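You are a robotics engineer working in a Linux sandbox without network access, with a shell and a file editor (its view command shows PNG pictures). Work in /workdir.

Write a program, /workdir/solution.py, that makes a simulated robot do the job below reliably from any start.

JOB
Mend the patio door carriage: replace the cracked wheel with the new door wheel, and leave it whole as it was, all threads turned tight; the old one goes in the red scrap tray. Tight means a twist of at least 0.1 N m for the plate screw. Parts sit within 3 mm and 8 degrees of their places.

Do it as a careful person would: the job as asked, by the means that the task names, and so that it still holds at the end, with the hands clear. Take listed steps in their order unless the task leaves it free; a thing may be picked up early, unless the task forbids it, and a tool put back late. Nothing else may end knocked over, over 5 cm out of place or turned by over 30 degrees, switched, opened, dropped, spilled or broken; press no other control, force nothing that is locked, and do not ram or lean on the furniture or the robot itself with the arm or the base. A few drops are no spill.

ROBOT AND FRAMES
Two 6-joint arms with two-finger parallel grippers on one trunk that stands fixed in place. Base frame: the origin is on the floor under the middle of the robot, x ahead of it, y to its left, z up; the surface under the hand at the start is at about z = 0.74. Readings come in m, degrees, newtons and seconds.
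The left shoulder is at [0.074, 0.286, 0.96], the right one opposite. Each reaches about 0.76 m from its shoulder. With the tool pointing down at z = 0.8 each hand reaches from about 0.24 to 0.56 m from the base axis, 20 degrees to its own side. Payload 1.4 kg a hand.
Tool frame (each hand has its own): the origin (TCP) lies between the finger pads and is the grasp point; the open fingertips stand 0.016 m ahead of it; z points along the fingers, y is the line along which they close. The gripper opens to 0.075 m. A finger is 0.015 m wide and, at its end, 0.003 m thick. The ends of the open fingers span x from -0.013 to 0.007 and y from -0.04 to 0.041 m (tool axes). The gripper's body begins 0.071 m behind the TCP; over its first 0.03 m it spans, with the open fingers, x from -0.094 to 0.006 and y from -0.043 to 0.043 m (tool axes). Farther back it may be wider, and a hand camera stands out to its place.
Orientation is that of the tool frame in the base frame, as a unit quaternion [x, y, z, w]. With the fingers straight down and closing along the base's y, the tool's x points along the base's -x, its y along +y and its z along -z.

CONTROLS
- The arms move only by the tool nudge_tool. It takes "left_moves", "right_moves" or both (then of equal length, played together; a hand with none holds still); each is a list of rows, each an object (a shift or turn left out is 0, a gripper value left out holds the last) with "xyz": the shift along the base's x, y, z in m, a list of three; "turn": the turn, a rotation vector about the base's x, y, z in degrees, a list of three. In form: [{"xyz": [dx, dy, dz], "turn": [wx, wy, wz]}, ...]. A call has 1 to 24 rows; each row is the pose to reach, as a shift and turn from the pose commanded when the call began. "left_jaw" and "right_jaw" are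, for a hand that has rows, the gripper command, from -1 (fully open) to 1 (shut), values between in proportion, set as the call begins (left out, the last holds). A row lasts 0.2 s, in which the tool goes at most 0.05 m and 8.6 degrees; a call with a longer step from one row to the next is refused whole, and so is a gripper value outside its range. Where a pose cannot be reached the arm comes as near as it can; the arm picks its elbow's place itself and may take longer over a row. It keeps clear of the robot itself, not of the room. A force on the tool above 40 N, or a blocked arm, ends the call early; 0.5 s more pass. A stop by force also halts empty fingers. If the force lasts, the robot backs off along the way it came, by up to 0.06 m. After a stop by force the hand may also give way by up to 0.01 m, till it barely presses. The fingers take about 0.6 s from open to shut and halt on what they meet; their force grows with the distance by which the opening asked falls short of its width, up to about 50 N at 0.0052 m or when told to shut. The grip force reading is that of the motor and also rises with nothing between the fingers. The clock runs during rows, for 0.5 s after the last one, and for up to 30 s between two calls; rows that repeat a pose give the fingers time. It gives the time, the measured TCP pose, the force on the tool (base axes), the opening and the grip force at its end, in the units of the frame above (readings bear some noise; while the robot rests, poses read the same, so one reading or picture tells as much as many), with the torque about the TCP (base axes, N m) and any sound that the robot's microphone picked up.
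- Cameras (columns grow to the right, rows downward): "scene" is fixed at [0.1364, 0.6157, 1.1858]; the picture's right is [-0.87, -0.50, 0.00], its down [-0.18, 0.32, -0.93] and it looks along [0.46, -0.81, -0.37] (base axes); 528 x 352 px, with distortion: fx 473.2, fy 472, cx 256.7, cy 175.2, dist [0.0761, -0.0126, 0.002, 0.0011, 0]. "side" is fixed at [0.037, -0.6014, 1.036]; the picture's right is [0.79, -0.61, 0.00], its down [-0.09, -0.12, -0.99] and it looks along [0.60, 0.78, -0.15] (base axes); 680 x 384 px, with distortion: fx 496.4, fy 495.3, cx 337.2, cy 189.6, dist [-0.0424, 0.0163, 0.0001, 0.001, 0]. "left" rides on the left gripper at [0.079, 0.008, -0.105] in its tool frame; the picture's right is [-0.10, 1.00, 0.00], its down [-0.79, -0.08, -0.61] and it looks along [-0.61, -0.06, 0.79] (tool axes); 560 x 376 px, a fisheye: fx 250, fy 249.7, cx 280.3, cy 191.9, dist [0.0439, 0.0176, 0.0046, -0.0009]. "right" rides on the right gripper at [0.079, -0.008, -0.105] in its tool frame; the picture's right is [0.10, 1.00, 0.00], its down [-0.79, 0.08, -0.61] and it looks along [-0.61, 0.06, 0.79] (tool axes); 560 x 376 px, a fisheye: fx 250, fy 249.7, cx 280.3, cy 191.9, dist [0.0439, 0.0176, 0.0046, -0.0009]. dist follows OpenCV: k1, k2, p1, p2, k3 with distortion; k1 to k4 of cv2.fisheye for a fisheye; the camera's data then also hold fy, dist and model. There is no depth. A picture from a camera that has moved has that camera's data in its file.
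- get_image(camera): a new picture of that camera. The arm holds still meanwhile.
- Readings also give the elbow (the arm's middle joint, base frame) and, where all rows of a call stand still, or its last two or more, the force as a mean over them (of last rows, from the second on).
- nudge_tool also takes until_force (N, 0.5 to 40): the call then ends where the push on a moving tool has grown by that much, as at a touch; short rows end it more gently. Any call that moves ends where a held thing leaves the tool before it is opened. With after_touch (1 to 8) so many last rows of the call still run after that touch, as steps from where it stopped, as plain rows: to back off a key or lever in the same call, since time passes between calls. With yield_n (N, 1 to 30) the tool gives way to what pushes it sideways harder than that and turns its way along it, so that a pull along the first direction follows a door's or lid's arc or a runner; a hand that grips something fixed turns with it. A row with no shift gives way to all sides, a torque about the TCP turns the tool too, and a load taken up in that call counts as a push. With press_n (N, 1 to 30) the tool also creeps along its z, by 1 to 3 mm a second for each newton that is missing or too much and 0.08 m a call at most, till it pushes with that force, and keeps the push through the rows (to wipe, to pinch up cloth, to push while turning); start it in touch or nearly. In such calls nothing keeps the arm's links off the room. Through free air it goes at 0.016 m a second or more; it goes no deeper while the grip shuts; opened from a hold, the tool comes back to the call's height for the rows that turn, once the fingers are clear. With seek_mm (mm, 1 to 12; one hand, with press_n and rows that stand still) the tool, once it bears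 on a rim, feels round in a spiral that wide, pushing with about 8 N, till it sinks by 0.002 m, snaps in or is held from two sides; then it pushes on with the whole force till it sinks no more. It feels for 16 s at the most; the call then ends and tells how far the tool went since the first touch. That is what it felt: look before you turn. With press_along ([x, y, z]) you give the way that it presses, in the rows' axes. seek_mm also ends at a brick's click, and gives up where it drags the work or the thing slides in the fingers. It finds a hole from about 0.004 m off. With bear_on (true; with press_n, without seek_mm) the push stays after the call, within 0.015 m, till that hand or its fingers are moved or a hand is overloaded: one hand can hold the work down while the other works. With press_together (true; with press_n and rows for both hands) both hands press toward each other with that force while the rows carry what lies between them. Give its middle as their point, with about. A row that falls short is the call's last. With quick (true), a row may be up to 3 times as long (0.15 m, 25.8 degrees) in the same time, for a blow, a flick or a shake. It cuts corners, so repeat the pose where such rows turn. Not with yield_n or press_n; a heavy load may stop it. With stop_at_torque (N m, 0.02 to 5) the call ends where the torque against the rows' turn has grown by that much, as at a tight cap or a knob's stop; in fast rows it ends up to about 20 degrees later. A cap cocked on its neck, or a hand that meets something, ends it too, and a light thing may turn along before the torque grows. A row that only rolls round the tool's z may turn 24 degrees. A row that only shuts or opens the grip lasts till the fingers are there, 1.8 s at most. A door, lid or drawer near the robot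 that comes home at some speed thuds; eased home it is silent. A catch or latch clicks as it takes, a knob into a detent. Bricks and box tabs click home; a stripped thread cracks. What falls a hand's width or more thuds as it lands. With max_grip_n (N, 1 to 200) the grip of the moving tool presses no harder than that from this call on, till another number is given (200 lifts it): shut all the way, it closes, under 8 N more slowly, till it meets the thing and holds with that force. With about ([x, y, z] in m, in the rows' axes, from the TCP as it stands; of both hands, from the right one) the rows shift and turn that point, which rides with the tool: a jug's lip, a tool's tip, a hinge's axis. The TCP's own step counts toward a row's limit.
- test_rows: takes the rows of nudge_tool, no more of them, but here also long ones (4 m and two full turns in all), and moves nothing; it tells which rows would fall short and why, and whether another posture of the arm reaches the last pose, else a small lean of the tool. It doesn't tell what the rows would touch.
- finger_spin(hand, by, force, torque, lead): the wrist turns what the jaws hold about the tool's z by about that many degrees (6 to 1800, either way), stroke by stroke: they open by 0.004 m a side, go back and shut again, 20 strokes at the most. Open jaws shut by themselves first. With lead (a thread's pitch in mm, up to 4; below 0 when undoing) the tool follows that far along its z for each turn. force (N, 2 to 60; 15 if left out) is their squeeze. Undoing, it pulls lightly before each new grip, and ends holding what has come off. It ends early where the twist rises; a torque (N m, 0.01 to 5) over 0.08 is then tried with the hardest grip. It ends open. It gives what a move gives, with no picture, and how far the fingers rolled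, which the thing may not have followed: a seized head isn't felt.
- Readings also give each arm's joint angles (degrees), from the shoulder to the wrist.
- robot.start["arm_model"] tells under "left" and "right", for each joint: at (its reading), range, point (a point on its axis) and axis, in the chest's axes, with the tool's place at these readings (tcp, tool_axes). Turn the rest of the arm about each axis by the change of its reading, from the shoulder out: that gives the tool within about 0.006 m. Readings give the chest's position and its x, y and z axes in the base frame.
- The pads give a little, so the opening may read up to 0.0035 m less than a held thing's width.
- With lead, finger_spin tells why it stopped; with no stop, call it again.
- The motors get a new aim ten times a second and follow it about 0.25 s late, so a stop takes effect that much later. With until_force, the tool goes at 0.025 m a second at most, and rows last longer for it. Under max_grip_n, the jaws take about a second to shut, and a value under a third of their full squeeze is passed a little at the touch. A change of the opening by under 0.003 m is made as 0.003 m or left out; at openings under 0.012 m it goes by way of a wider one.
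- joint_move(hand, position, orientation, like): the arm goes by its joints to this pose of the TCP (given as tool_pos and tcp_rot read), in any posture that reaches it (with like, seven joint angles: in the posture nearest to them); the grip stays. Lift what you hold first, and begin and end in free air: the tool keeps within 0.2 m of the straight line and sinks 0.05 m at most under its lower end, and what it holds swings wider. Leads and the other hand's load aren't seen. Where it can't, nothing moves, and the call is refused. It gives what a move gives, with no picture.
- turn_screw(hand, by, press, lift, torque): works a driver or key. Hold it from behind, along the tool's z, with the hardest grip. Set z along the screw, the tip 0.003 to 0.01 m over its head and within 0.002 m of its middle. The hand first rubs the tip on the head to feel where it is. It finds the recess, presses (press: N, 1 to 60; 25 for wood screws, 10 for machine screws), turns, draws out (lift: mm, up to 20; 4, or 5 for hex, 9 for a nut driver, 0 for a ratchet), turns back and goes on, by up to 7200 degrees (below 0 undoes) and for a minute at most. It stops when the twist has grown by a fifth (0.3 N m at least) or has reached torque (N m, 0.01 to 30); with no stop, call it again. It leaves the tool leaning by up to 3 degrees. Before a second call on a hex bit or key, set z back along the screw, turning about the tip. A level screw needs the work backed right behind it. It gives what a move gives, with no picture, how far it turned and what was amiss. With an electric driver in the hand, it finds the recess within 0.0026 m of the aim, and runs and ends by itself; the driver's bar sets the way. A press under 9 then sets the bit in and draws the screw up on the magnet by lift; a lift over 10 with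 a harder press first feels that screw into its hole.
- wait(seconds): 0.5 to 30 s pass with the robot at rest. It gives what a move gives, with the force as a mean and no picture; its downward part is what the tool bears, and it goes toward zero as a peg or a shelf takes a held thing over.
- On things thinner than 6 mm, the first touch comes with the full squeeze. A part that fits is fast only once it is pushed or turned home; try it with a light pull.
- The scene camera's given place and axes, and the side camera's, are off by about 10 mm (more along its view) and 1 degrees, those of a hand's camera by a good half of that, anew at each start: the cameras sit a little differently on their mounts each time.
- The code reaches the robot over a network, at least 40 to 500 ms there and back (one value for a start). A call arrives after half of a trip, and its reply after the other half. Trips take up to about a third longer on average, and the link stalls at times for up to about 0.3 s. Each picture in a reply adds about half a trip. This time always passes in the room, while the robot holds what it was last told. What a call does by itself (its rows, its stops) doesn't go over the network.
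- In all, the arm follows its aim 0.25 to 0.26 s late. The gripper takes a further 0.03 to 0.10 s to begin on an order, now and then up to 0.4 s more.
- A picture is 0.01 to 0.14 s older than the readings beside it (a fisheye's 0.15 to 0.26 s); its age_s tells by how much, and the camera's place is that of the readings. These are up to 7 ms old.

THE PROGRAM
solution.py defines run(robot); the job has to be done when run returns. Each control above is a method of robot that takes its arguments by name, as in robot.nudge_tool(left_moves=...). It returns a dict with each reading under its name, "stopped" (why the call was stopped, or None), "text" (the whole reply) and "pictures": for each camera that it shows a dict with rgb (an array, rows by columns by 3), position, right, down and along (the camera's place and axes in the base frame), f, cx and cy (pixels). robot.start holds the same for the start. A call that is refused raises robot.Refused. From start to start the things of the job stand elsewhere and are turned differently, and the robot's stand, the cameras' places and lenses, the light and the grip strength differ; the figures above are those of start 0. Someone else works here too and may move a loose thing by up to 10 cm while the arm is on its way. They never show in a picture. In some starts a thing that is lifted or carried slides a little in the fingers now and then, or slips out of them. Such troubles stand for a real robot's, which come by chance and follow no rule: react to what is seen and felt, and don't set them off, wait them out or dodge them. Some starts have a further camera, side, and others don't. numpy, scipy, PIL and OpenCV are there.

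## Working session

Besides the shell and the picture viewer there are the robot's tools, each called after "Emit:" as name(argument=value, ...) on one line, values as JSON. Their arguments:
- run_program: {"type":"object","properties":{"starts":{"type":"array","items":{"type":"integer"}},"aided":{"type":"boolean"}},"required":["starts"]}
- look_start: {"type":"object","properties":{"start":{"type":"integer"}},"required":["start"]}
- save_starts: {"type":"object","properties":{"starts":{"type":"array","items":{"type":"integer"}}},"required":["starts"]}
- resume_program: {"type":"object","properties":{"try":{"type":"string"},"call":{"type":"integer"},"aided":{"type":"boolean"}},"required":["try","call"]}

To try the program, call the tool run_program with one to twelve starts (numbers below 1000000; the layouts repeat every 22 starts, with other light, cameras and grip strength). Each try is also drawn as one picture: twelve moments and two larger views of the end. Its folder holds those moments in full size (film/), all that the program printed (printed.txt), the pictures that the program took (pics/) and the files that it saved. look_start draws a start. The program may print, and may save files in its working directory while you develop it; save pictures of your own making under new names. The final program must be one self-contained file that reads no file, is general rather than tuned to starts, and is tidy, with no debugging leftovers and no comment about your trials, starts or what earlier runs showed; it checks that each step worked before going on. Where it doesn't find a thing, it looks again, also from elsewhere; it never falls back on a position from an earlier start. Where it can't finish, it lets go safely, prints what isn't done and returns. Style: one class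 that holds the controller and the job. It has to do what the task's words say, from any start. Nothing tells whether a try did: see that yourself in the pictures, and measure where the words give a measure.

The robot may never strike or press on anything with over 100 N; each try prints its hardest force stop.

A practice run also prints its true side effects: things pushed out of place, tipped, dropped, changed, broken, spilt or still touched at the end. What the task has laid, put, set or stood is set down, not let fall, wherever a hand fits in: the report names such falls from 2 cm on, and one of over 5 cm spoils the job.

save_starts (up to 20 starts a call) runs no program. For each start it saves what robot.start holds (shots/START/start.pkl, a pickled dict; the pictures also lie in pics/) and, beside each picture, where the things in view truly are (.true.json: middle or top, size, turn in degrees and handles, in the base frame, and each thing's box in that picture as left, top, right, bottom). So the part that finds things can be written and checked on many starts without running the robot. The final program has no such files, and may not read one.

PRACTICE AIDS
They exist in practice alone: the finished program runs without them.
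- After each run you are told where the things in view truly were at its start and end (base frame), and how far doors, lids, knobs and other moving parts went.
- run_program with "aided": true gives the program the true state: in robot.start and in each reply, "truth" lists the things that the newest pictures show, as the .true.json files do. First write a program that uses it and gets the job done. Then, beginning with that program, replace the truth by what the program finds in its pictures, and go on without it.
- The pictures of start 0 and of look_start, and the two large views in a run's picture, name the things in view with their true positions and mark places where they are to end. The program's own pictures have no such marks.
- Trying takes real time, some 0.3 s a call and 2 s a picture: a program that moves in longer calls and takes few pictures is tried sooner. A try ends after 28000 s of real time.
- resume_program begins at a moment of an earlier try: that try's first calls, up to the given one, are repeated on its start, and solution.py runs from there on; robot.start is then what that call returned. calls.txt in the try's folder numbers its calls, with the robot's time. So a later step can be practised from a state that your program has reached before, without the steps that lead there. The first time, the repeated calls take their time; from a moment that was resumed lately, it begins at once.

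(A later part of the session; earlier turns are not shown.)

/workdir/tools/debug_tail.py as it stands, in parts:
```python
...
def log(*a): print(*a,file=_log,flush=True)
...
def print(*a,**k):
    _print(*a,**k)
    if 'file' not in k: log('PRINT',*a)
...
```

```bash
cd /workdir && ls exp runs | head -150 | tr '\n' ' '; echo; cat tools/sc.py; for s in 113 117 120 110; do echo == $s; python3 tools/sc.py runs/089_start$s | tail -22; done
```

```text
exp: cyc_head.py drop_head.py e1.py e10.py e11.py e12.py e13.py e14.py e15.py e16.py e17.py e18.py e19.py e2.py e20.py e21.py e22.py e23.py e24.py e25.py e26.py e27.py e28.py e29.py e3.py e30.py e31.py e32.py e33.py e34.py e35.py e36.py e37.py e38.py e39.py e4.py e40.py e41.py e42.py e43.py e44.py e45.py e46.py e47.py e5.py e6.py e7.py e8.py e9.py full.py  runs: 003_start0 004_start0 005_start0 006_start0 007_start8 008_start0 009_start0 010_start0 011_start0 012_start0 013_start0 014_start0 015_start0 016_start0 017_start0 018_start0 019_start0 020_start0 021_start0 022_start0 023_start0 024_start0 025_start0 026_start1 026_start2 026_start3 026_start4 026_start5 026_start6 027_start17 027_start3 027_start4 027_start5 027_start6 027_start9 028_start1 028_start17 028_start3 028_start4 028_start5 028_start6 029_start6 030_start17 031_start10 031_start11 031_start12 031_start13 031_start14 031_start15 031_start16 031_start18 031_start20 031_start21 031_start7 031_start9 032_start18 033_start18 034_start12 034_start18 034_start4 034_start9 035_start18 036_start4 037_start0 037_start17 037_start19 037_start2 037_start6 037_start8 038_start0 038_start19 038_start2 038_start6 038_start8 039_start22 039_start24 039_start25 039_start28 039_start30 039_start34 039_start39 039_start40 039_start41 039_start43 040_start40 041_start40 042_start40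 043_start40 044_start40 045_start40 046_start40 047_start40 048_start40 049_start40 050_start40 051_start40 052_start40 
import sys,re,glob,ast
ds=sys.argv[1:] or [sorted(glob.glob('/workdir/runs/*'))[-1]]
for d in ds:
    L=open(d+'/log.txt').read().split('\n'); on=not any(l.startswith('##### 0') for l in L); print(d)
    for i,l in enumerate(L):
        if l.startswith('##### 9 '): on=True
        if l.startswith('##### 11'): on=False
        if on and l.startswith('PRINT'): print(l[:150])
        if on and l.startswith('>> ') and not re.match('>> (watched|stowed|at the|lifted|down|rubbed)',l):
            t=L[i+1]
            s=sorted([ast.literal_eval(a)+[int(b)] for a,b in re.findall(r'e screw (\[[^]]*\]) (\d+)',t)],key=lambda x:x[1])
            p=[ast.literal_eval(a)+[int(b)] for a,b in re.findall(r'e plate (\[[^]]*\]) (\d+)',t)]
            b=re.findall(r'r shaft (\[[^]]*\])',t) if 'driver@' in l else ''
            print((l[3:75].strip()+' | '+str(p)+str(s)+str(b)).replace(', ',','))
== 113
over the screw  driver@[-0.7,93.7,56.3] | [[-1,0,48,0]][[0,-94,42,0],[-150,11,4,76]]['[1,93,57]']
set in  driver@[-5.8,89.8,45.3] | [[-1,0,48,0]][[0,-94,42,0],[-150,11,4,76]]['[-5,90,46]']
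PRINT Trying again: the bit missed the recess.
stray? 1 0.12 0.27 [-2.1 -2.2] | [[-1,0,48,0]][[0,-94,42,0],[-150,11,4,76]]
behind the screw  driver@[-9.5,83.3,60.2] | [[-1,0,48,0]][[0,-94,42,0],[-150,11,4,76]]['[-10,84,61]']
sunk  driver@[-10.1,82.9,45.6] | [[-1,0,48,0]][[0,-94,42,0],[-150,11,4,76]]['[-10,84,46]']
shoved  driver@[-0.1,93.3,48.7] | [[-1,0,48,0]][[0,-94,42,0],[-150,11,4,76]]['[2,93,50]']
away  driver@[-11.2,83.0,72.6] | [[-1,0,48,0]][[0,-94,42,0],[-150,11,4,76]]['[-10,83,73]']
stray? 1 0.12 0.27 [-2.1 -2.3] | [[-1,0,48,0]][[0,-94,42,0],[-150,11,4,76]]
behind the screw  driver@[-9.4,82.8,61.2] | [[-1,0,48,0]][[0,-94,42,0],[-150,11,4,76]]['[-9,84,62]']
sunk  driver@[-9.7,83.1,47.2] | [[-1,0,48,0]][[0,-94,42,0],[-150,11,4,76]]['[-9,84,48]']
shoved  driver@[0.4,94.3,48.7] | [[-1,0,48,0]][[0,-94,42,0],[-150,11,4,76]]['[2,94,50]']
away  driver@[-10.9,83.9,72.4] | [[-1,-1,48,0]][[0,-94,42,0],[-150,11,4,76]]['[-11,85,73]']
stray? 1 0.12 0.27 [-2.  -2.2] | [[-1,-1,48,0]][[0,-94,42,0],[-150,11,4,76]]
behind the screw  driver@[-9.5,83.0,60.3] | [[-1,-1,48,0]][[0,-94,42,0],[-150,11,4,76]]['[-8,83,61]']
sunk  driver@[-9.3,83.9,47.1] | [[-1,-1,48,0]][[0,-94,42,0],[-150,11,4,76]]['[-8,85,48]']
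shoved  driver@[-0.2,92.9,46.9] | [[-1,-1,48,0]][[0,-94,42,0],[-150,11,4,76]]['[2,93,47]']
away  driver@[-10.9,82.6,72.1] | [[-1,-1,48,0]][[0,-94,42,0],[-150,11,4,76]]['[-10,84,73]']
over the screw  driver@[0.1,94.6,57.8] | [[-1,-1,48,0]][[0,-94,42,0],[-150,11,4,76]]['[0,94,58]']
set in  driver@[-5.5,91.5,45.6] | [[-1,0,48,0]][[0,-94,42,0],[-150,11,4,76]]['[-5,91,46]']
PRINT Trying again: the bit missed the recess.
PRINT Unfinished: the bit missed the recess
== 117
over the screw  driver@[0.1,-94.8,56.6] | [[0,0,48,0]][[0,-94,46,0],[0,94,46,0]]['[0,-95,57]']
set in  driver@[-0.8,-93.3,50.7] | [[0,0,48,0]][[0,-94,46,0],[0,94,46,0]]['[0,-94,51]']
running [0.0,-0.22,0.01] [0.3,-0.3,6.9]  driver@[-0.6,-93.5,49.5] | [[0,0,48,0]][[0,-94,45,0],[0,94,46,0]]['[0,-94,50]']
running [0.01,-0.25,0.05] [0.8,0.0,6.3]  driver@[-0.7,-93.4,48.2] | [[0,0,48,0]][[0,-94,44,0],[0,94,46,0]]['[0,-94,49]']
running [0.04,-0.31,0.03] [1.5,-0.2,6.7]  driver@[-0.7,-93.4,47.5] | [[0,0,48,0]][[0,-94,43,0],[0,94,46,0]]['[0,-94,48]']
running [-0.02,-0.29,0.03] [1.2,0.7,6.5]  driver@[-0.9,-93.3,46.8] | [[0,0,48,0]][[0,-94,42,0],[0,94,46,0]]['[0,-94,47]']
running [0.05,-0.23,0.08] [1.0,-0.7,7.6]  driver@[-1.3,-93.2,46.4] | [[-1,0,48,0]][[0,-94,42,0],[0,94,46,0]]['[0,-94,47]']
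running [-0.03,-0.2,0.2] [0.8,-0.5,8.0]  driver@[-1.6,-93.6,46.3] | [[0,0,48,0]][[0,-94,42,0],[0,94,46,0]]['[0,-94,46]']
eased [-0.2 -0.3 -1.2] True False True  driver@[-0.2,-94.3,46.1] | [[0,0,48,0]][[0,-94,42,0],[0,94,46,0]]['[0,-94,47]']
drawn 4 [0.0,0.02,0.03] [0.1,-0.2,-2.8]  driver@[-1.0,-94.1,53.0] | [[0,0,48,0]][[0,-94,42,0],[0,94,46,0]]['[0,-96,53]']
off the screw  driver@[-0.1,-93.8,76.4] | [[0,0,48,0]][[0,-94,42,0],[0,94,46,0]]['[1,-96,77]']
over the screw  driver@[0.9,94.2,57.1] | [[0,0,48,0]][[0,-94,42,0],[0,94,46,0]]['[1,94,58]']
set in  driver@[0.3,94.0,51.2] | [[0,0,48,0]][[0,-94,42,0],[0,94,46,0]]['[0,94,51]']
running [0.03,-0.11,0.0] [0.6,0.8,9.3]  driver@[-0.2,94.7,49.6] | [[-1,0,48,0]][[0,-94,42,0],[0,94,45,0]]['[0,94,50]']
running [0.1,-0.21,0.01] [0.9,1.4,6.7]  driver@[-0.6,94.1,48.6] | [[-1,0,48,0]][[0,-94,42,0],[0,94,44,0]]['[0,94,49]']
running [0.14,-0.22,0.02] [-0.8,1.1,6.7]  driver@[-0.4,94.3,47.6] | [[-1,0,48,0]][[0,-94,42,0],[0,94,43,0]]['[0,94,48]']
running [0.15,-0.23,0.01] [0.8,0.8,5.9]  driver@[-0.8,94.1,47.1] | [[-1,0,48,0]][[0,-94,42,0],[0,94,42,0]]['[0,94,47]']
running [0.15,-0.22,-0.01] [1.3,1.0,6.0]  driver@[-0.6,94.1,46.3] | [[-1,0,48,0]][[0,-94,42,0],[0,94,42,0]]['[0,94,47]']
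running [0.08,-0.25,0.23] [1.0,-0.1,5.9]  driver@[-0.7,93.7,46.1] | [[-1,0,48,0]][[0,-94,42,0],[0,94,42,0]]['[0,94,46]']
eased [ 0.3 -0.5 -1.5] True False True  driver@[0.3,93.5,45.8] | [[-1,0,48,0]][[0,-94,42,0],[0,94,42,0]]['[0,94,47]']
drawn 4 [-0.01,-0.01,0.01] [-0.2,0.1,-3.0]  driver@[-1.3,94.2,51.4 | [[-1,0,48,0]][[0,-94,42,0],[0,94,42,0]]['[0,94,52]']
off the screw  driver@[-0.8,92.7,73.6] | [[-1,0,48,0]][[0,-94,42,0],[0,94,42,0]]['[1,92,74]']
== 120
stray? 1 0.68 0.67 [-0.6 -0.5] | [[0,1,48,0]][[0,-94,46,0],[0,94,46,0]]
pinched 0.0511  driver@[-156.3,201.6,141.1] heard: click | [[0,1,48,0]][[0,-94,46,0],[0,94,46,0]]['[-156,203,139]']
over the screw  driver@[0.4,-93.4,57.7] | [[0,1,48,0]][[0,-94,46,0],[0,94,46,0]]['[0,-93,58]']
set in  driver@[-0.1,-94.9,51.2] | [[0,1,48,0]][[0,-94,46,0],[0,94,46,0]]['[0,-94,51]']
running [-0.02,-0.19,0.0] [-1.6,1.0,8.2]  driver@[-1.3,-95.0,49.0] | [[0,1,48,0]][[0,-94,45,0],[0,94,46,0]]['[0,-94,51]']
running [0.02,-0.25,0.03] [0.5,0.8,8.3]  driver@[-0.9,-95.4,47.7] | [[0,1,48,0]][[0,-94,43,0],[0,94,46,0]]['[0,-94,49]']
running [0.04,-0.27,0.0] [1.5,-0.4,7.8]  driver@[-1.0,-95.4,47.1] | [[0,1,48,0]][[0,-94,42,0],[0,94,46,0]]['[0,-94,48]']
running [-0.01,-0.23,0.09] [-0.4,0.3,6.9]  driver@[-1.7,-95.2,45.4 | [[0,1,48,0]][[0,-94,42,0],[0,94,46,0]]['[0,-94,47]']
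running [-0.05,-0.16,0.25] [-0.6,-1.2,8.5]  driver@[-1.7,-95.9,45. | [[0,1,48,0]][[0,-94,42,0],[0,94,46,0]]['[0,-94,46]']
eased [ 0.  -0.5 -1.4] True False True  driver@[0.0,-94.5,45.9] | [[0,1,48,0]][[0,-94,42,0],[0,94,46,0]]['[0,-94,47]']
drawn 4 [-0.01,0.0,0.02] [-1.5,-0.6,-5.0]  driver@[-0.7,-93.4,52.9 | [[0,1,48,0]][[0,-94,42,0],[0,94,46,0]]['[0,-93,53]']
off the screw  driver@[-0.7,-94.5,74.9] | [[0,1,48,0]][[0,-94,42,0],[0,94,46,0]]['[0,-96,75]']
over the screw  driver@[0.2,94.8,58.6] | [[0,1,48,0]][[0,-94,42,0],[0,94,46,0]]['[1,95,59]']
set in  driver@[-1.1,93.7,49.9] | [[0,1,48,0]][[0,-94,42,0],[0,94,46,0]]['[0,94,51]']
running [0.09,-0.17,0.02] [0.3,0.7,7.8]  driver@[-1.6,94.8,48.4] | [[0,1,48,0]][[0,-94,42,0],[0,94,45,0]]['[0,94,50]']
running [0.13,-0.17,0.04] [1.4,-0.2,8.7]  driver@[-1.4,94.9,47.3] | [[0,1,48,0]][[0,-94,42,0],[0,94,43,0]]['[0,94,48]']
running [0.15,-0.21,0.02] [1.1,0.0,8.5]  driver@[-1.7,94.8,45.9] | [[0,1,48,0]][[0,-94,42,0],[0,94,42,0]]['[0,94,47]']
running [0.36,-0.14,0.44] [0.9,-0.7,7.9]  driver@[-1.5,94.6,45.4] | [[0,1,48,0]][[0,-94,42,0],[0,94,42,0]]['[0,94,46]']
running [0.05,-0.15,0.22] [0.7,0.3,9.1]  driver@[-1.3,94.6,45.3] h | [[0,1,48,0]][[0,-94,42,0],[0,94,42,0]]['[0,94,46]']
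eased [-0.5 -0.2 -1.6] True False True  driver@[-0.5,93.8,45.7] | [[0,1,48,0]][[0,-94,42,0],[0,94,42,0]]['[0,94,47]']
drawn 4 [0.01,-0.01,0.01] [0.9,-0.1,-3.0]  driver@[-1.0,93.7,51.7] | [[0,1,48,0]][[0,-94,42,0],[0,94,42,0]]['[1,95,52]']
off the screw  driver@[1.1,93.0,79.5] | [[0,1,48,0]][[0,-94,42,0],[0,94,42,0]]['[3,93,80]']
== 110
stray? 1 0.74 0.74 [-0.2  0.4] | [[-1,-1,48,0]][[0,-94,46,0],[0,94,46,0]]
pinched 0.0512  driver@[-83.9,124.3,139.8] heard: click stopped in row | [[-1,-1,48,0]][[0,-94,46,0],[0,94,46,0]]['[-84,125,140]']
over the screw  driver@[0.7,-93.4,58.6] | [[-1,-1,48,0]][[0,-94,46,0],[0,94,46,0]]['[0,-93,59]']
set in  driver@[0.3,-93.6,50.2] | [[-1,-1,48,0]][[0,-94,46,0],[0,94,46,0]]['[0,-94,52]']
running [0.0,-0.12,0.02] [-1.2,-0.7,9.0]  driver@[-0.3,-92.3,49.2] | [[-1,-1,48,0]][[0,-94,45,0],[0,94,46,0]]['[0,-94,51]']
running [0.11,-0.17,0.05] [0.5,-0.1,6.1]  driver@[-0.3,-92.6,47.6] | [[-1,-1,48,0]][[0,-94,44,0],[0,94,46,0]]['[0,-94,49]']
running [0.12,-0.23,0.02] [1.0,0.4,7.7]  driver@[-0.4,-92.7,46.6] | [[-1,-1,48,0]][[0,-94,42,0],[0,94,46,0]]['[-1,-94,48]']
running [0.04,-0.12,0.07] [0.0,0.6,8.7]  driver@[-0.3,-92.8,45.9] | [[-1,-1,48,0]][[0,-94,42,0],[0,94,46,0]]['[0,-94,47]']
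running [0.03,-0.27,0.25] [0.8,0.3,6.4]  driver@[-0.3,-93.3,44.9] | [[-1,-1,48,0]][[0,-94,42,0],[0,94,46,0]]['[-1,-94,46]']
eased [-0.  -0.2 -1.6] True False True  driver@[-0.0,-94.2,45.7] | [[-1,-1,48,0]][[0,-94,42,0],[0,94,46,0]]['[-1,-94,47]']
drawn 4 [-0.02,0.04,-0.01] [0.3,0.5,-4.0]  driver@[-0.0,-94.4,51.9 | [[-1,-1,48,0]][[0,-94,42,0],[0,94,46,0]]['[-1,-94,53]']
off the screw  driver@[0.4,-95.1,74.8] | [[-1,-1,48,0]][[0,-94,42,0],[0,94,46,0]]['[0,-95,76]']
over the screw  driver@[-0.1,94.1,59.0] | [[-1,-1,48,0]][[0,-94,42,0],[0,94,46,0]]['[0,93,60]']
set in  driver@[-0.1,94.4,50.1] | [[-1,-1,48,0]][[0,-94,42,0],[0,94,46,0]]['[0,94,51]']
running [0.15,-0.11,0.02] [1.1,0.2,9.1]  driver@[-0.4,95.4,49.3] | [[-1,-1,48,0]][[0,-94,42,0],[0,94,45,0]]['[0,94,51]']
running [0.09,-0.11,0.03] [0.5,0.7,8.6]  driver@[-0.5,95.4,47.9] | [[-1,-1,48,0]][[0,-94,42,0],[0,94,43,0]]['[0,94,49]']
running [0.13,-0.14,-0.04] [0.0,0.6,8.2]  driver@[-0.6,95.4,46.7] | [[-1,-1,48,0]][[0,-94,42,0],[0,94,42,0]]['[0,94,48]']
running [0.29,0.05,0.69] [0.9,-0.1,9.3]  driver@[-0.5,95.0,45.2] | [[-1,-1,48,0]][[-1,-94,42,0],[0,94,42,0]]['[0,94,46]']
running [0.05,-0.12,0.25] [0.1,0.6,9.6]  driver@[-0.4,94.8,45.2] h | [[-1,-1,48,0]][[0,-94,42,0],[0,94,42,0]]['[0,94,46]']
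eased [ 0.2 -0.2 -1.2] True False True  driver@[0.2,93.8,46.1] | [[-1,-1,48,0]][[0,-94,42,0],[0,94,42,0]]['[0,94,47]']
drawn 4 [-0.01,-0.01,0.02] [1.6,0.4,-2.2]  driver@[-0.4,93.9,54.8] | [[-1,-1,48,0]][[0,-94,42,0],[0,94,42,0]]['[0,94,56]']
off the screw  driver@[-0.1,93.8,78.3] | [[-1,-1,48,0]][[0,-94,42,0],[0,94,42,0]]['[1,92,80]']
```

```bash
cd /workdir && for s in 110 111 112 113 114 115 116 117 118 119 120; do echo == $s; python3 tools/sc.py runs/089_start$s | grep -E '^(over the pin|seeking|unloaded|seated|released)' | cut -c1-150; done; grep -n -i "magnet" -r runs/*/log.txt runs/*/printed.txt 2>/dev/null | head -5
```

```text
== 110
over the pin  plate@[-0.4,-0.4,49.2] | [[-1,0,59,0]][[0,-93,53,0],[0,95,52,0]]
seeking  plate@[-0.7,-0.5,41.1] | [[-1,-1,50,0]][[0,-94,46,0],[0,94,46,0]]
unloaded  plate@[-0.9,-0.6,38.8] | [[-1,-1,48,0]][[0,-94,46,0],[0,94,46,0]]
seated plate [-0.5,-0.2,0.8,-0.0,-0.1,-0.1] | [[-1,-1,48,0]][[0,-94,46,0],[0,94,46,0]]
== 111
over the pin  plate@[0.0,0.6,50.4] | [[1,0,60,0]][[1,-94,54,0],[1,94,54,0]]
seeking  plate@[-0.9,0.3,41.0] | [[0,0,50,0]][[0,-94,46,0],[0,94,46,0]]
unloaded  plate@[-1.0,0.7,38.3] | [[0,0,48,0]][[0,-94,46,0],[0,94,46,0]]
seated plate [-0.3,-0.0,0.5,-0.2,-0.3,-0.1] | [[0,0,48,0]][[0,-94,46,0],[0,94,46,0]]
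== 112
over the pin  plate@[-0.2,-0.3,49.3] | [[0,-1,58,0]][[1,-94,52,0],[0,93,52,0]]
seeking  plate@[-0.8,-0.8,40.5] | [[-1,-1,49,0]][[0,-94,46,0],[0,94,46,0]]
unloaded  plate@[-0.9,-1.0,39.5] | [[-1,-1,48,0]][[0,-94,46,0],[0,94,46,0]]
seated plate [-0.4,-0.2,0.7,-0.1,-0.2,-0.1] | [[-1,-1,48,0]][[0,-94,46,0],[0,94,46,0]]
== 113
over the pin  plate@[-1.3,-0.3,49.3] | [[-1,0,58,0]][[0,-93,52,0],[0,95,52,0]]
seeking  plate@[-0.7,-0.5,42.3] | [[0,0,51,0]][[0,-94,46,0],[-150,12,4,75]]
unloaded  plate@[-0.6,-0.9,40.3] | [[0,0,49,0]][[0,-94,46,0],[-150,11,4,76]]
seated plate [-0.2,-0.0,0.4,-0.0,-0.2,-0.0] | [[0,0,48,0]][[0,-94,46,0],[-150,11,4,76]]
== 114
over the pin  plate@[-0.3,-0.2,51.4] | [[0,-1,60,0]][[1,-94,54,0],[1,94,54,0]]
seeking  plate@[-0.2,-0.4,41.0] | [[0,-1,50,0]][[0,-94,46,0],[0,94,46,0]]
unloaded  plate@[-1.0,-0.2,39.4] | [[-1,-1,48,0]][[0,-94,46,0],[0,94,46,0]]
seated plate [-0.3,-0.1,0.6,-0.1,-0.3,-0.1] | [[-1,-1,48,0]][[0,-94,46,0],[0,94,46,0]]
== 115
over the pin  plate@[-0.3,-0.6,50.6] | [[0,-1,60,0]][[1,-94,54,0],[1,94,54,0]]
seeking  plate@[-1.0,-0.8,40.3] | [[-1,-1,50,0]][[0,-94,46,0],[0,94,46,0]]
unloaded  plate@[-1.1,-0.8,38.5] | [[-1,-1,48,0]][[0,-94,46,0],[0,94,46,0]]
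seated plate [-0.5,-0.2,0.8,-0.0,0.1,-0.1] | [[-1,-1,48,0]][[0,-94,46,0],[0,94,46,0]]
== 116
over the pin  plate@[-1.6,-0.3,51.0] | [[-1,-1,60,0]][[-1,-95,54,0],[0,93,54,0]]
seeking  plate@[-0.6,-0.3,39.5] | [[-1,-1,48,0]][[0,-94,46,0],[0,94,46,0]]
unloaded  plate@[-0.5,-0.9,38.9] | [[-1,-1,48,0]][[0,-94,46,0],[0,94,46,0]]
seated plate [-0.4,-0.2,0.7,-0.0,-0.0,-0.1] | [[-1,-1,48,0]][[0,-94,46,0],[0,94,46,0]]
== 117
over the pin  plate@[-1.2,0.1,48.4] | [[0,0,57,0]][[0,-94,51,0],[0,94,51,0]]
seeking  plate@[-1.1,-0.2,40.3] | [[0,0,49,0]][[0,-94,46,0],[2,97,49,42]]
unloaded  plate@[-1.0,-0.8,39.0] | [[0,0,48,0]][[0,-94,46,0],[2,96,48,42]]
seated plate [-0.5,0.0,0.7,-0.1,-0.1,-0.1] | [[0,0,48,0]][[0,-94,46,0],[2,96,48,42]]
== 118
over the pin  plate@[-0.4,-0.1,49.7] | [[0,0,59,0]][[1,-95,53,0],[0,93,52,0]]
seeking  plate@[-1.2,0.3,39.1] | [[0,0,48,0]][[0,-94,46,0],[0,94,46,0]]
unloaded  plate@[-1.2,0.4,39.1] | [[0,0,48,0]][[0,-94,46,0],[0,94,46,0]]
seated plate [-0.6,-0.1,0.9,-0.1,-0.3,-0.0] | [[0,0,48,0]][[0,-94,46,0],[0,94,46,0]]
== 119
over the pin  plate@[-1.4,-1.3,49.9] | [[-1,-2,59,0]][[0,-95,53,0],[0,93,53,0]]
seeking  plate@[-1.1,-0.1,39.8] | [[0,-1,49,0]][[0,-94,46,0],[0,94,46,0]]
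unloaded  plate@[-1.2,-0.0,38.9] | [[0,-1,48,0]][[0,-94,46,0],[0,94,46,0]]
seated plate [-0.6,-0.2,1.0,-0.2,-0.0,-0.1] | [[0,-1,48,0]][[0,-94,46,0],[0,94,46,0]]
== 120
over the pin  plate@[-1.2,-0.6,49.8] | [[-1,0,58,0]][[0,-94,53,0],[0,94,52,0]]
seeking  plate@[-1.1,0.7,42.8] | [[-1,0,52,1]][[0,-94,46,0],[-5,91,47,1]]
seeking  plate@[-1.1,0.4,40.4] | [[-1,0,50,1]][[0,-94,46,0],[-5,91,47,1]]
unloaded  plate@[-1.0,0.4,40.6] | [[-1,0,50,1]][[0,-94,46,0],[-5,91,47,1]]
seated plate [-0.6,0.1,0.9,0.0,-0.2,0.1] | [[-1,0,48,0]][[0,-94,46,0],[-5,91,47,0]]
```

```bash
cd /workdir && cat exp/cyc_head.py | head -60; ls runs | tail -70 | tr '\n' ' '; cat tools/build.sh; cat tools/final.py
```

```text
def screws(m):
    o=m.body_truth
    S=sorted([np.round((np.array(t['centre'])-o)/MM).astype(int).tolist()+[t.get('tilt')] for t in m.robot.truth if t['name']=='plate screw'],key=lambda s:-s[1])
    P=[np.round((np.array(t['centre'])-o)/MM).astype(int).tolist()+[t.get('tilt')] for t in m.robot.truth if t['name']=='side plate']
    return P,S
def T(m,tag):
    log('TT',tag,m.robot.n,np.round(m.on_carriage('plate')/MM,1),*screws(m),tail(m))
def bad(m):
    P,S=screws(m)
    return any(np.hypot(s[0]-P[0][0],abs(s[1]-P[0][1])-94)>3.2 or s[3]>10 for s in S)
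def to_hover(m):
    name='plate'; thing=m.things[name]
    turn = heading(m.carry(name, FINE_WAYS, [m.where("body") @ m.home(name)])) - heading(m.where("body"))
    m.travel("right", m.seat_goal(name, turn, PIN_TOP + 0.022), exactly=True)
    for hover in (0.012, 0.005):
        view = m.look("right"); m.find_body(view); m.find_held(view)
        m.align("right", m.seat_goal(name, turn, PIN_TOP + hover), thing["at"][:3, 3], hover / 6)
    log_truth(m,'over'); return turn
def cycles(m,down,count):
    turn=m.turn; name='plate'; weight=KINDS[name]['weight']; rng=np.random.default_rng(SEED)
    try:
        for k in range(count):
            aside=rng.normal(size=2)*0.5*MM
            down(m,k,lambda h:m.seat_goal(name,turn,h*MM,aside),weight)
            if bad(m): log('TT BAD at',k); break
            m.move("right", m.seat_goal(name, turn, PIN_TOP+0.008), stride=0.004, load=weight+1); m.load['right']=weight
            if bad(m): T(m,'BAD going up'); break
            view = m.look("right"); m.find_body(view); m.find_held(view)
            m.align("right", m.seat_goal(name, turn, PIN_TOP + 0.005), m.things[name]["at"][:3, 3], 0.8*MM); T(m,'up')
            if bad(m): break
    except Exception: print(traceback.format_exc()[-600:])
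def plain(m,k,at,weight):
    m.move("right", at(38.2), stride=0.005, load=weight-1.5); T(m,'plain')
def shaken(m,k,at,weight):
    m.move("right", at(42), stride=0.003, load=weight, wiggle=0.6); T(m,'seek')
    if not bad(m): plain(m,k,at,weight)
def regrip(m,at):
    m.move("right", at(38.2), stride=0.005, load=0.0); m.grip('right',0,40); m.load['right']=2.7
def loosed(m,k,at,weight):
    m.align("right", at(47), m.things['plate']["at"][:3, 3], 0.8*MM); T(m,'ready')
    m.grip('right',0.051+0.005); T(m,'loosed')
    if not bad(m): regrip(m,at)
def light(m,k,at,weight):
    m.grip('right',0,4); T(m,'light %s'%m.state['right_grip_force'])
    plain(m,k,at,weight); m.grip('right',0,40)
def regrip(m,at):
    m.load['right']=0.0; m.grip('right',0.067); m.sink("right", at(38.2)); m.grip('right',0,40)
    g=at(38.2); slip = gap(inv(m.tool('right')) @ g, np.eye(4)) * (1, 0, 1, 0, 1, 0)
    m.things['plate']['at']=moved(np.eye(4), slip) @ inv(pinch('plate',m.things['plate']['way'][1])); m.load['right']=2.7
def loosed(m,k,at,weight):
    for _ in range(4):
        m.align("right", at(47), m.things['plate']["at"][:3, 3], 0.8*MM)
        if norm(m.on_carriage('plate')[:2])<1.5*MM: break
        m.settle('right',at(49))
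    P,S=screws(m); e=np.round(m.on_carriage('plate')/MM,1)
    m.grip('right',0.067); log('TT',k,e,P[0][:3],[s[:2] for s in S],'->','ok' if not bad(m) and screws(m)[0][0][2]<50 else screws(m))
    if not bad(m): regrip(m,at)
def regrip(m,at):
    m.load['right']=0.0; m.sink("right", at(38.2)); m.grip('right',0,40)
    g=at(38.2); slip = gap(inv(m.tool('right')) @ g, np.eye(4)) * (1, 0, 1, 0, 1, 0)
058_start45 058_start46 058_start47 058_start48 058_start49 058_start50 058_start51 058_start52 058_start53 058_start54 059_start40 060_start47 061_start47 062_start40 063_start40 064_start40 065_start40 066_start55 066_start56 066_start57 066_start58 066_start59 066_start60 066_start61 066_start62 066_start63 066_start64 066_start65 067_start100 067_start101 067_start102 067_start103 067_start104 067_start105 067_start106 067_start107 067_start108 067_start109 068_start106 069_start64 070_start64 071_start64 072_start64 073_start64 074_start64 075_start64 076_start64 077_start64 078_start64 079_start64 080_start64 081_start64 082_start64 083_start64 084_start64 085_start64 086_start64 087_start64 088_start64 089_start110 089_start111 089_start112 089_start113 089_start114 089_start115 089_start116 089_start117 089_start118 089_start119 089_start120 #!/bin/bash
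# usage: build.sh experiment.py [checkpoint.pkl]
cd /workdir; cat src/[a-y]_*.py tools/debug_tail.py "$1" > solution.py
if [ -n "$2" ]; then python3 - "$2" >> solution.py <<'EOP'
import sys,zlib,base64,pickle
b=open(sys.argv[1],'rb').read()
print("\nCK=%r"%base64.b64encode(zlib.compress(b)))
print('resume at call',pickle.loads(b)[0],file=sys.stderr)
EOP
fi
python3 -m py_compile solution.py
import glob,re,py_compile
s=''.join(open(f).read() for f in sorted(glob.glob('/workdir/src/[a-y]_*.py')))
L=[l for l in s.split('\n') if not re.match(r'\s*log(_view|_play|_truth)?\(',l)]
open('/workdir/solution.py','w').write('\n'.join(L))
py_compile.compile('/workdir/solution.py',doraise=True)
print(len(L),'lines; longest',max(map(len,L)),'; log left:',[l for l in L if re.search(r'\blog(_\w+)?\(|fmt\(',l) and 'np.log' not in l])
```

```bash
cd /workdir && grep -E "^>> (set in|down|rubbed)" runs/089_start113/log.txt | tail -36 | cut -c1-60 | paste - - - | head -14; echo; cat runs/0[5-8]*/log.txt | grep -E "^>> set in" | grep -oE ",[-0-9.]+\]" | tr -d ',]' | sort -n | head -30 | tr '\n' ' '
```

```text
>> down  driver@[-0.5, 93.3, 53.1] 	>> rubbed  driver@[0.8, 94.3, 51.9] 	>> set in  driver@[-10.3, 87.4, 44.5] 
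>> down  driver@[0.2, 93.7, 51.3] 	>> rubbed  driver@[-0.2, 93.5, 48.0] 	>> set in  driver@[-5.4, 89.2, 44.7] 
>> down  driver@[-0.7, 93.3, 52.5] 	>> rubbed  driver@[0.6, 94.5, 51.6] 	>> set in  driver@[-7.4, 88.4, 45.4] 
>> down  driver@[-0.0, 93.3, 50.6] 	>> rubbed  driver@[2.6, 95.4, 50.6] 	>> set in  driver@[-3.0, 90.5, 45.1] 
>> down  driver@[0.2, 94.3, 51.7] 	>> rubbed  driver@[-0.2, 93.7, 48.2] 	>> set in  driver@[-3.0, 92.4, 44.1] 
>> down  driver@[0.0, 94.6, 53.7] 	>> rubbed  driver@[0.6, 95.2, 50.8] 	>> set in  driver@[-7.2, 89.6, 44.9] 
>> down  driver@[1.3, 94.7, 53.9] 	>> rubbed  driver@[-1.6, 93.9, 45.9] 	>> set in  driver@[-2.0, 92.4, 43.2] 
>> down  driver@[0.3, 94.3, 54.0] 	>> rubbed  driver@[0.3, 94.4, 49.0] 	>> set in  driver@[-3.6, 91.9, 43.9] 
>> down  driver@[-0.9, 94.0, 51.2] 	>> rubbed  driver@[0.4, 95.0, 49.3] 	>> set in  driver@[-4.2, 90.5, 45.4] 
>> down  driver@[-0.4, 93.3, 51.2] 	>> rubbed  driver@[0.2, 93.9, 49.7] 	>> set in  driver@[-6.3, 90.6, 44.9] 
>> down  driver@[-0.2, 94.0, 52.2] 	>> rubbed  driver@[-0.6, 93.8, 49.7] 	>> set in  driver@[-5.8, 89.8, 45.3] 
>> down  driver@[0.5, 94.6, 53.2] 	>> rubbed  driver@[0.1, 94.5, 49.2] 	>> set in  driver@[-5.5, 91.5, 45.6] 
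```

```bash
cd /workdir && python3 - <<'E'
import glob,re,ast,os
for d in sorted(glob.glob('runs/*')):
    f=d+'/log.txt'
    if not os.path.exists(f): continue
    t=open(f).read()
    last=None; seen=[]
    for a,b in re.findall(r'e screw (\[[^]]*\]) (\d+)',t):
        if int(b)>55:
            p=ast.literal_eval(a)
            if not seen or max(abs(x-y) for x,y in zip(p,seen[-1][0]))>4: seen.append((p,int(b)))
    if seen: print(d,seen[:5])
E
grep -l "TT BAD" runs/*/log.txt | while read f; do echo $f; grep -B1 "TT BAD" $f | head -1 | cut -c1-200; done; ls runs/067_start101 runs/067_start106
```

```text
runs/015_start0 [([0.49, -0.194, 0.784], 108)]
runs/017_start0 [([0.49, -0.006, 0.782], 94)]
runs/034_start12 [([-98, 91, 5], 85), ([-150, -89, 4], 76), ([-98, 91, 5], 85), ([-150, -89, 4], 76), ([-97, 97, 5], 85)]
runs/039_start28 [([-7, -100, 53], 74), ([-15, -157, 4], 75)]
runs/039_start40 [([-87, 82, 4], 76)]
runs/062_start40 [([-4, -94, 49], 62), ([6, -93, 52], 63), ([12, -93, 50], 76), ([2, -94, 50], 77), ([7, -93, 51], 79)]
runs/063_start40 [([11, -92, 50], 76)]
runs/066_start64 [([3, 89, 49], 65)]
runs/089_start113 [([-150, 12, 4], 75)]
runs/044_start40/log.txt
TT plain 299 [-0.4  0.8 40.6] [[0, 0, 51, 1]] [[5, 97, 47, 1], [0, -94, 46, 0]] 
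runs/047_start40/log.txt
TT loosed 257 [ 2.2 -1.2 46.8] [[4, -2, 52, 12]] [[4, 92, 47, 14], [4, -96, 47, 15]] 
runs/048_start40/log.txt
      play 380 right 7 [-0.8, -0.2, 1.8, -0.0, -0.3, -0.1] [0.1, 0.2, -0.1] 0.0517  {'max_grip_n': 40, 'right_jaw': 1.0} 
runs/051_start40/log.txt
TT 0 [ 1.1  0.1 47. ] [1, -1, 56] [[1, 93], [2, -95]] -> ([[-1, 0, 48, 0]], [[1, 92, 47, 38], [-2, -97, 48, 35]])
runs/067_start101:
calls.txt
film
film.png
pics
printed.txt
solution.py

runs/067_start106:
calls.txt
film
film.png
pics
printed.txt
solution.py
```

```bash
cd /workdir && ls runs/089_start113 | head -30; ls runs/089_start113/pics | wc -l; ls runs/089_start113/film; cat tools/debug_tail.py; cat exp/full.py; cat src/b_vision.py
```

```text
calls.txt
ck_01.pkl
ck_02.pkl
ck_03.pkl
ck_04.pkl
ck_05.pkl
ck_06.pkl
ck_07.pkl
ck_08.pkl
ck_09.pkl
ck_10.pkl
film
film.png
log.txt
pics
printed.txt
solution.py
v_1004.pkl
v_1008.pkl
v_1009.pkl
v_1013.pkl
v_1014.pkl
v_1016.pkl
v_1017.pkl
v_1019.pkl
v_1020.pkl
v_1023.pkl
v_1024.pkl
v_1033.pkl
v_1035.pkl
1144
00_0s.png
01_75s.png
02_182s.png
03_295s.png
04_563s.png
05_856s.png
06_1175s.png
07_1448s.png
08_1979s.png
09_2444s.png
10_3172s.png
11_3383s.png


import pickle, base64, zlib, traceback, time
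np.set_printoptions(precision=4,suppress=True,linewidth=200)
def fmt(g): return np.round(np.r_[g[:3]/MM,g[3:]/DEG],1).tolist()
_log=open('log.txt','w')
def log(*a): print(*a,file=_log,flush=True)
_print=print
def print(*a,**k):
    _print(*a,**k)
    if 'file' not in k: log('PRINT',*a)
class Counted:
    def __init__(s,robot,n=0): s.r=robot; s.n=n; s.start=robot.start; s.Refused=robot.Refused; s.last=robot.start; s.truth=robot.start.get('truth',[])
    def __getattr__(s,k):
        f=getattr(s.r,k)
        def g(**a):
            out=f(**a); s.n+=1; s.last=out; s.truth=out.get('truth',[])
            return out
        return g
def _state(m): 
    d={k:v for k,v in m.__dict__.items() if k not in('robot',)}
    d['state']={k:v for k,v in d['state'].items() if k!='pictures'}
    d['things']={n:{k:v for k,v in t.items() if k in('at','by','way') or (n,k)==('driver','shape')} for n,t in d['things'].items()}
    return d
def checkpoint(m,name):
    pickle.dump((m.robot.n,_state(m)),open(f'ck_{name}.pkl','wb')); log('=== checkpoint',name,'call',m.robot.n,'clock',m.state['clock'],'cpu',round(time.process_time()))
def restore(robot):
    n,d=pickle.loads(zlib.decompress(base64.b64decode(CK)))
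    m=CarriageMender.__new__(CarriageMender); m.__dict__.update(d); m.robot=Counted(robot,n)
    m.things={n:{**KINDS[n],'way':None,**t} for n,t in m.things.items()}
    m.__dict__.setdefault('bar',None); m.__dict__.setdefault('screw_order',[0,1])
    m.__dict__.setdefault('used_spots',[]); m.__dict__.setdefault('screws',np.array(SCREWS))
    return m
def log_view(m,view):
    log('snap',view['hand'],'v_%d'%m.robot.n)
    pickle.dump(({k:v for k,v in view.items() if k not in('edge maps','image','screens')},_state(m)),open(f'v_{m.robot.n}.pkl','wb'))
def tail(m):
    import re
    L=[l for l in m.state['text'].split('\n') if not re.match(r'(clock|left_|right_|chest |(left|right) joints allow)',l)]
    return ' '.join(L)[:200]
def log_play(m,hand,rows,options):
    log('      play',m.robot.n,hand,len(rows),fmt(gap(m.command(hand,m.angles[hand]),m.sent[hand])),m.state[hand+'_wrist_force'],m.width(hand),m.state['stopped'] or '',options or '',tail(m))
def log_truth(m,what,*a):
    est=''
    for h in HANDS:
        n=m.held(h)
        if n: est+=f' {n}@{np.round(apply(inv(m.where("body")),m.where(n)[:3,3])/MM,1).tolist()}'
    log('>>',what,*a,est,tail(m))
    T=m.robot.truth
    b=[t for t in T if t['name']=='carriage body']
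    if b: m.body_truth=np.array(b[0]['centre'][:2]+[BENCH])
    o=getattr(m,'body_truth',np.zeros(3))
    skip=('leaflet','red scrap tray')
    if T: log('      T',' | '.join(f"{t['name'][-7:] if t['name'][:3]!='way' else 'bar'} {np.round((np.array(t.get('pivot',t.get('centre')))-o)/MM).astype(int).tolist()} {t.get('tilt',t.get('now'))}" for t in T if t['name'] not in skip and 'centre' in t))
def develop(robot,first=None,last=99):
    if 'CK' in globals(): m=restore(robot); first=m.next_step if first is None else first
    else:
        m=CarriageMender(Counted(robot)); first=0
    try:
        for i,(what,*step) in list(enumerate(m.steps()))[first:last]:
            log('#####',i,what); m.attempt(*step); m.next_step=i+1; checkpoint(m,'%02d'%(i+1))
            if i==0:
                for n in ('stand','block','tray','new wheel','leaflet'): log(n,m.where(n)[:3,3],round(heading(m.where(n))/DEG))
    except Exception as e:
        print(traceback.format_exc()[-400:] if not isinstance(e,Unfinished) else 'Unfinished: %s'%e)
        if isinstance(e,Unfinished): log('##### 99 let go'); m.let_go()
    return m
def run(robot):
    develop(robot,None,LAST)
LAST=16

# ---------------------------------------------------------------- shapes
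# A shape is a list of pieces. A piece may have: "planes", a convex solid that hides what is behind it;
# "edges", points with tangents; "side", the wall of an upright cylinder or cone, whose outline depends on the view.

def solid(corners):
    return {"planes": np.unique(ConvexHull(corners).equations.round(7), axis=0), "corners": np.array(corners)}


def line(a, b, step=4 * MM, trim=1 * MM):
    a, b = np.array(a, float), np.array(b, float)
    length = norm(b - a)
    count = max(1, int(round(length / step)))
    along = (trim + (np.arange(count) + 0.5) / count * (length - 2 * trim))[:, None]
    return {"edges": np.hstack([a + along * unit(b - a), np.tile(unit(b - a), (count, 1))])}


def circle(x, y, z, radius, count=24):
    angle = (np.arange(count) + 0.5) * 2 * np.pi / count
    c, s, o = np.cos(angle), np.sin(angle), np.zeros(count)
    return {"edges": np.stack([x + radius * c, y + radius * s, z + o, -s, c, o], 1)}


def outline(corners, **spacing):
    return [line(a, b, **spacing) for a, b in zip(corners, list(corners[1:]) + [corners[0]])]


def rectangle(x0, x1, y0, y1, z):
    return [(x0, y0, z), (x1, y0, z), (x1, y1, z), (x0, y1, z)]


def box(x0, x1, y0, y1, z0, z1, edges="tbs", **spacing):
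    """A box with the edges of its (t)op, (b)ottom and (s)ides."""
    low, high = rectangle(x0, x1, y0, y1, z0), rectangle(x0, x1, y0, y1, z1)
    out = [solid(low + high)]
    out += outline(high, **spacing) if "t" in edges else []
    out += outline(low, **spacing) if "b" in edges else []
    out += [line(a, b, **spacing) for a, b in zip(low, high)] if "s" in edges else []
    return out


def disc(x, y, z0, z1, radius, edges="tbs", count=24, step=3 * MM, foot=None):
    """An upright cylinder with the edges of its (t)op, (b)ottom and (s)ide; a cone if its foot has another radius."""
    ends = (radius if foot is None else foot, z0, "b"), (radius, z1, "t")
    out = [solid(np.vstack([circle(x, y, z, size, 16)["edges"][:, :3] for size, z, _ in ends]))]
    out += [circle(x, y, z, size, count) for size, z, key in ends if key in edges]
    if "s" in edges:
        out.append({"side": (x, y, line((ends[0][0], 0, z0), (radius, 0, z1), step, 0)["edges"])})
    return out


def placed(shape, at):
    """The shape as it stands at an upright pose."""
    out = []
    for piece in shape:
        if "corners" in piece:
            out.append(solid(apply(at, piece["corners"])))
        elif "edges" in piece:
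            out.append({"edges": np.hstack([apply(at, piece["edges"][:, :3]), piece["edges"][:, 3:] @ at[:3, :3].T])})
        else:
            x, y, z = apply(at, (*piece["side"][:2], 0))
            out.append({"side": (x, y, piece["side"][2] + (0, 0, z, 0, 0, 0))})
    return out


def edge_points(shape, eye):
    """Points and tangents of a shape's edges for an eye in the shape's frame."""
    rows = [piece["edges"] for piece in shape if "edges" in piece]
    for x, y, wall in (piece["side"] for piece in shape if "side" in piece):
        radius, _, z, outward, _, upward = wall.T
        cosine = (radius + outward / upward * (eye[2] - z)) / (np.hypot(eye[0] - x, eye[1] - y) + 1e-9)
        for side in (-1, 1):
            angle = np.arctan2(eye[1] - y, eye[0] - x) + side * np.arccos(cosine.clip(-1, 1))
            c, s = np.cos(angle), np.sin(angle)
            rows.append(np.stack([x + radius * c, y + radius * s, z, outward * c, outward * s, upward], 1)[abs(cosine) < 1])
    return np.vstack(rows)


def outer_points(shape):
    """The corners of a shape's solids, and points between those of the simpler ones."""
    out = []
    for corners in (piece["corners"] for piece in shape if "corners" in piece):
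        pairs = combinations(corners, 2) if len(corners) <= 8 else ()
        out += [corners] + [line(a, b, 0.03, 0)["edges"][:, :3] for a, b in pairs]
    return np.unique(np.vstack(out).round(4), axis=0)


def distance(points, shape, at):
    """How far, at the least, each point lies outside the shape's solids."""
    points = apply(inv(at), points)
    solids = [piece["planes"] for piece in shape if "planes" in piece]
    return np.min([(points @ planes[:, :3].T + planes[:, 3]).max(1) for planes in solids], 0)


def hidden(eye, points, shape, at, margin=-0.25 * MM):
    """Which points the shape's solids, grown by the margin, hide from the eye."""
    back = inv(at)
    eye, points = apply(back, eye), apply(back, points)
    out = np.zeros(len(points), bool)
    for planes in (piece["planes"] for piece in shape if "planes" in piece):
        outside = planes[:, :3] @ eye + planes[:, 3] - margin
        rate = (points - eye) @ planes[:, :3].T
        cross = -outside / np.where(np.abs(rate) < 1e-12, 1e-12, rate)
        enter = np.where(rate < 0, cross, 0).max(1).clip(0)
        leave = np.where(rate >= 0, cross, 1).min(1).clip(None, 1)
        out |= enter < leave
    return out


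# ---------------------------------------------------------------- pictures
# A view is a picture's dict with "pose", the camera's best known pose, and "screens", what may block the view.

def make_view(picture):
    view = dict(picture)
    axes = np.array([picture["right"], picture["down"], picture["along"]]).T
    view["read"] = pose(picture["position"], Rotation.from_matrix(axes).as_rotvec())
    view["pose"] = view["read"].copy()
    view["screens"] = []
    view["image"] = cv2.GaussianBlur(np.asarray(picture["rgb"], np.float32), (0, 0), 0.6)
    return view


def project(view, points):
    p = apply(inv(view["pose"]), points)
    k = view.get("dist", np.zeros(5))
    if view.get("model") == "fisheye":
        radius = np.hypot(p[..., 0], p[..., 1]) + 1e-12
        angle = np.arctan2(radius, p[..., 2])
        a2 = angle ** 2
        scale = angle * (1 + a2 * (k[0] + a2 * (k[1] + a2 * (k[2] + a2 * k[3])))) / radius
        x, y = p[..., 0] * scale, p[..., 1] * scale
        off = angle > 1.15
    else:
        a, b = p[..., 0] / p[..., 2], p[..., 1] / p[..., 2]
        r2 = a * a + b * b
        scale = 1 + r2 * (k[0] + r2 * (k[1] + r2 * k[4]))
        x = a * scale + 2 * k[2] * a * b + k[3] * (r2 + 2 * a * a)
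        y = b * scale + k[2] * (r2 + 2 * b * b) + 2 * k[3] * a * b
        off = (p[..., 2] <= 0) | (r2 > 1.2)
    pixels = np.stack([view["f"] * x + view["cx"], view.get("fy", view["f"]) * y + view["cy"]], -1)
    pixels[off] = -1000
    return pixels


def in_frame(view, pixels, border=3):
    rows, columns = view["image"].shape[:2]
    return ((pixels > border) & (pixels < (columns - 1 - border, rows - 1 - border))).all(-1)


def in_sight(view, points):
    flat = np.reshape(points, (-1, 3))
    seen = in_frame(view, project(view, flat))
    for shape, at, margin in view["screens"]:
        seen[seen] = ~hidden(view["pose"][:3, 3], flat[seen], shape, at, margin)
    return seen.reshape(np.shape(points)[:-1])


def sample(image, pixels):
    flat = np.asarray(pixels, np.float32).reshape(-1, 2)
    padded = np.zeros((-(-len(flat) // 512) * 512 or 512, 2), np.float32)
    padded[:len(flat)] = flat
    out = cv2.remap(image, padded.reshape(-1, 512, 2), None, cv2.INTER_LINEAR, borderMode=cv2.BORDER_REPLICATE)
    return out.reshape(len(padded), -1)[:len(flat)].reshape(np.shape(pixels)[:-1] + image.shape[2:])


def visible_edges(view, shape, at):
    """The shape's edge points that the view should show, in the shape's frame, with their normals in the picture."""
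    eye = view["pose"][:3, 3]
    edges = edge_points(shape, apply(inv(at), eye))
    points = apply(at, edges[:, :3])
    keep = in_sight(view, points)
    keep[keep] = ~hidden(eye, points[keep], shape, at)
    edges, points = edges[keep], points[keep]
    tangents = unit(project(view, points + 1e-5 * edges[:, 3:] @ at[:3, :3].T) - project(view, points))
    return edges[:, :3], tangents[:, ::-1] * (1, -1)


def edge_strength(view, pixels, normals, reach):
    """Colour change per pixel across each edge point, at half-pixel offsets along its normal."""
    offsets = np.arange(-np.ceil(2 * reach) - 2, np.ceil(2 * reach) + 3) / 2
    across = pixels[:, None] + offsets[None, :, None] * normals[:, None]
    along = (normals[:, ::-1] * (1, -1))[:, None]
    colours = sum(sample(view["image"], across + k * along) for k in (-1, 0, 1)) / 3
    return offsets[1:-1], norm(colours[:, 2:] - colours[:, :-2])


def find_edges(view, pixels, normals, reach):
    """For each edge point the offset of the likeliest edge along its normal, and that edge's weight."""
    offsets, strength = edge_strength(view, pixels, normals, reach)
    before, here, after = strength[:, :-2], strength[:, 1:-1], strength[:, 2:]
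    peaks = (here >= before) & (here > after) & (here > 4)
    merit = peaks * np.sqrt(here.clip(0, 60)) * np.exp(-1.5 * (offsets[1:-1] / reach) ** 2)
    index = (np.arange(len(pixels)), merit.argmax(1))
    bend = np.minimum(before[index] - 2 * here[index] + after[index], -1e-6)
    offset = offsets[1:-1][index[1]] + (0.25 * (before[index] - after[index]) / bend).clip(-0.25, 0.25)
    return offset, peaks[index] * ((here[index] - 4) / 14).clip(0, 1)


def spread(shift, turn):
    """Covariance of a twist from its standard deviations in mm and degrees (one value or three each)."""
    return np.diag(np.concatenate([np.ones(3) * shift * MM, np.ones(3) * turn * DEG]) ** 2)


def fit(views, shape, guess, doubt, pivot=None, start=None, reaches=(5, 3.5, 2.5, 2, 1.5, 1.5)):
    """Lays the shape's edges on those in the views. doubt is the covariance of the guess, as a twist about the pivot.

    Returns the pose "at", its covariance "doubt", the "share" of the edges that was found and their "count".
    """
    pivot = guess[:3, 3] if pivot is None else pivot
    prior = np.linalg.inv(doubt)
    step = np.zeros(6) if start is None else np.array(start, float)
    nudges = 1e-5 * np.eye(6)
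    result = {"at": guess, "doubt": doubt, "share": 0.0, "count": 0.0, "step": np.zeros(6), "surprise": 0.0}
    for reach in reaches:
        at = twist(step, pivot) @ guess
        nudged = np.array([twist(step + nudge, pivot) @ guess for nudge in nudges])
        slopes, offsets, weights = [np.zeros((0, 6))], [[]], [[]]
        for view in views:
            local, normals = visible_edges(view, shape, at)
            if len(local):
                pixels = project(view, apply(at, local))
                shifted = project(view, local @ nudged[:, :3, :3].transpose(0, 2, 1) + nudged[:, None, :3, 3])
                slopes.append((((shifted - pixels) * normals).sum(-1) / 1e-5).T.clip(-1e5, 1e5))
                offset, weight = find_edges(view, pixels, normals, reach)
                offsets.append(offset)
                weights.append(weight)
        slopes, offsets, weights = np.vstack(slopes), np.concatenate(offsets), np.concatenate(weights)
        if len(offsets) < 6:
            return result
        change = np.zeros(6)
        for width in (reach, reach * 0.6, reach * 0.4, reach * 0.4):
            trust = weights / (1 + ((offsets - slopes @ change) / width) ** 2) ** 2
            information = slopes.T @ (slopes * trust[:, None]) + prior
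            change = np.linalg.solve(information, slopes.T @ (trust * offsets) - prior @ step)
        step = step + change
        count = float((weights * np.exp(-0.5 * ((offsets - slopes @ change) / 0.6) ** 2)).sum())
        result = {"at": twist(step, pivot) @ guess, "doubt": np.linalg.inv(information), "step": step,
                  "share": count / len(offsets), "count": count, "surprise": float(step @ prior @ step)}
    return result


def search(views, shape, guess, doubt, pivot=None, draws=1500, tries=4):
    """Like fit, but first looks through all the poses that the doubt allows for good places to start from."""
    pivot = guess[:3, 3] if pivot is None else pivot
    root = np.linalg.cholesky(doubt)
    rng = np.random.default_rng(0)
    seen = [(view,) + visible_edges(view, shape, guess) for view in views]
    seen = [(view, local[::len(local) // 150 + 1], normals[::len(local) // 150 + 1])
            for view, local, normals in seen if len(local)]

    def merit(draw, blur):
        steps = draw @ root.T
        turns = Rotation.from_rotvec(steps[:, 3:]).as_matrix().transpose(0, 2, 1)
        total = -0.004 * (draw ** 2).sum(1)
        for view, local, normals in seen:
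            pixels = project(view, (apply(guess, local) - pivot) @ turns + pivot + steps[:, None, :3])
            total += sample_edge_map(view, blur, pixels, normals).mean(1) / len(seen)
        return total

    crowd = rng.normal(size=(draws, 6))
    crowd[0] = 0
    leaders = crowd[np.argsort(-merit(crowd, 3.0))[:12]]
    for blur, stride in ((3.0, 0.4), (3.0, 0.25), (2.0, 0.2), (2.0, 0.12), (1.0, 0.1), (1.0, 0.05)):
        crowd = leaders[:, None] + stride * rng.normal(size=(len(leaders), 50, 6)) * (np.arange(50) > 0)[:, None]
        merits = merit(crowd.reshape(-1, 6), blur).reshape(len(leaders), -1)
        leaders = crowd[np.arange(len(leaders)), merits.argmax(1)][np.argsort(-merits.max(1))]
    fits = [fit(views, shape, guess, doubt, pivot, root @ draw) for draw in leaders[:tries]]
    return max(fits, key=lambda found: found["share"] - 0.002 * found["surprise"])


def sample_edge_map(view, blur, pixels, normals):
    """How much edge of the right direction lies near each pixel."""
    maps = view.setdefault("edge maps", {})
    if blur not in maps:
        dx, dy = (cv2.Sobel(view["image"], cv2.CV_32F, k, 1 - k) / 8 for k in (1, 0))
        xx, yy, xy = (dx * dx).sum(-1), (dy * dy).sum(-1), (dx * dy).sum(-1)
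        size = np.sqrt(xx + yy) + 1e-6
        weight = ((size - 3) / 12).clip(0, 1) / size ** 2
        layers = np.dstack([(xx + yy) * weight, (xx - yy) * weight, 2 * xy * weight]).astype(np.float32)
        maps[blur] = cv2.GaussianBlur(layers, (0, 0), blur) * (1 + blur) / 2
    nx, ny = normals[:, 0], normals[:, 1]
    layers = sample(maps[blur], pixels)
    aligned = layers[..., 1] * (nx * nx - ny * ny) + layers[..., 2] * 2 * nx * ny
    return np.minimum(0.8 * aligned + 0.2 * layers[..., 0], 0.7) * in_frame(view, pixels)
```

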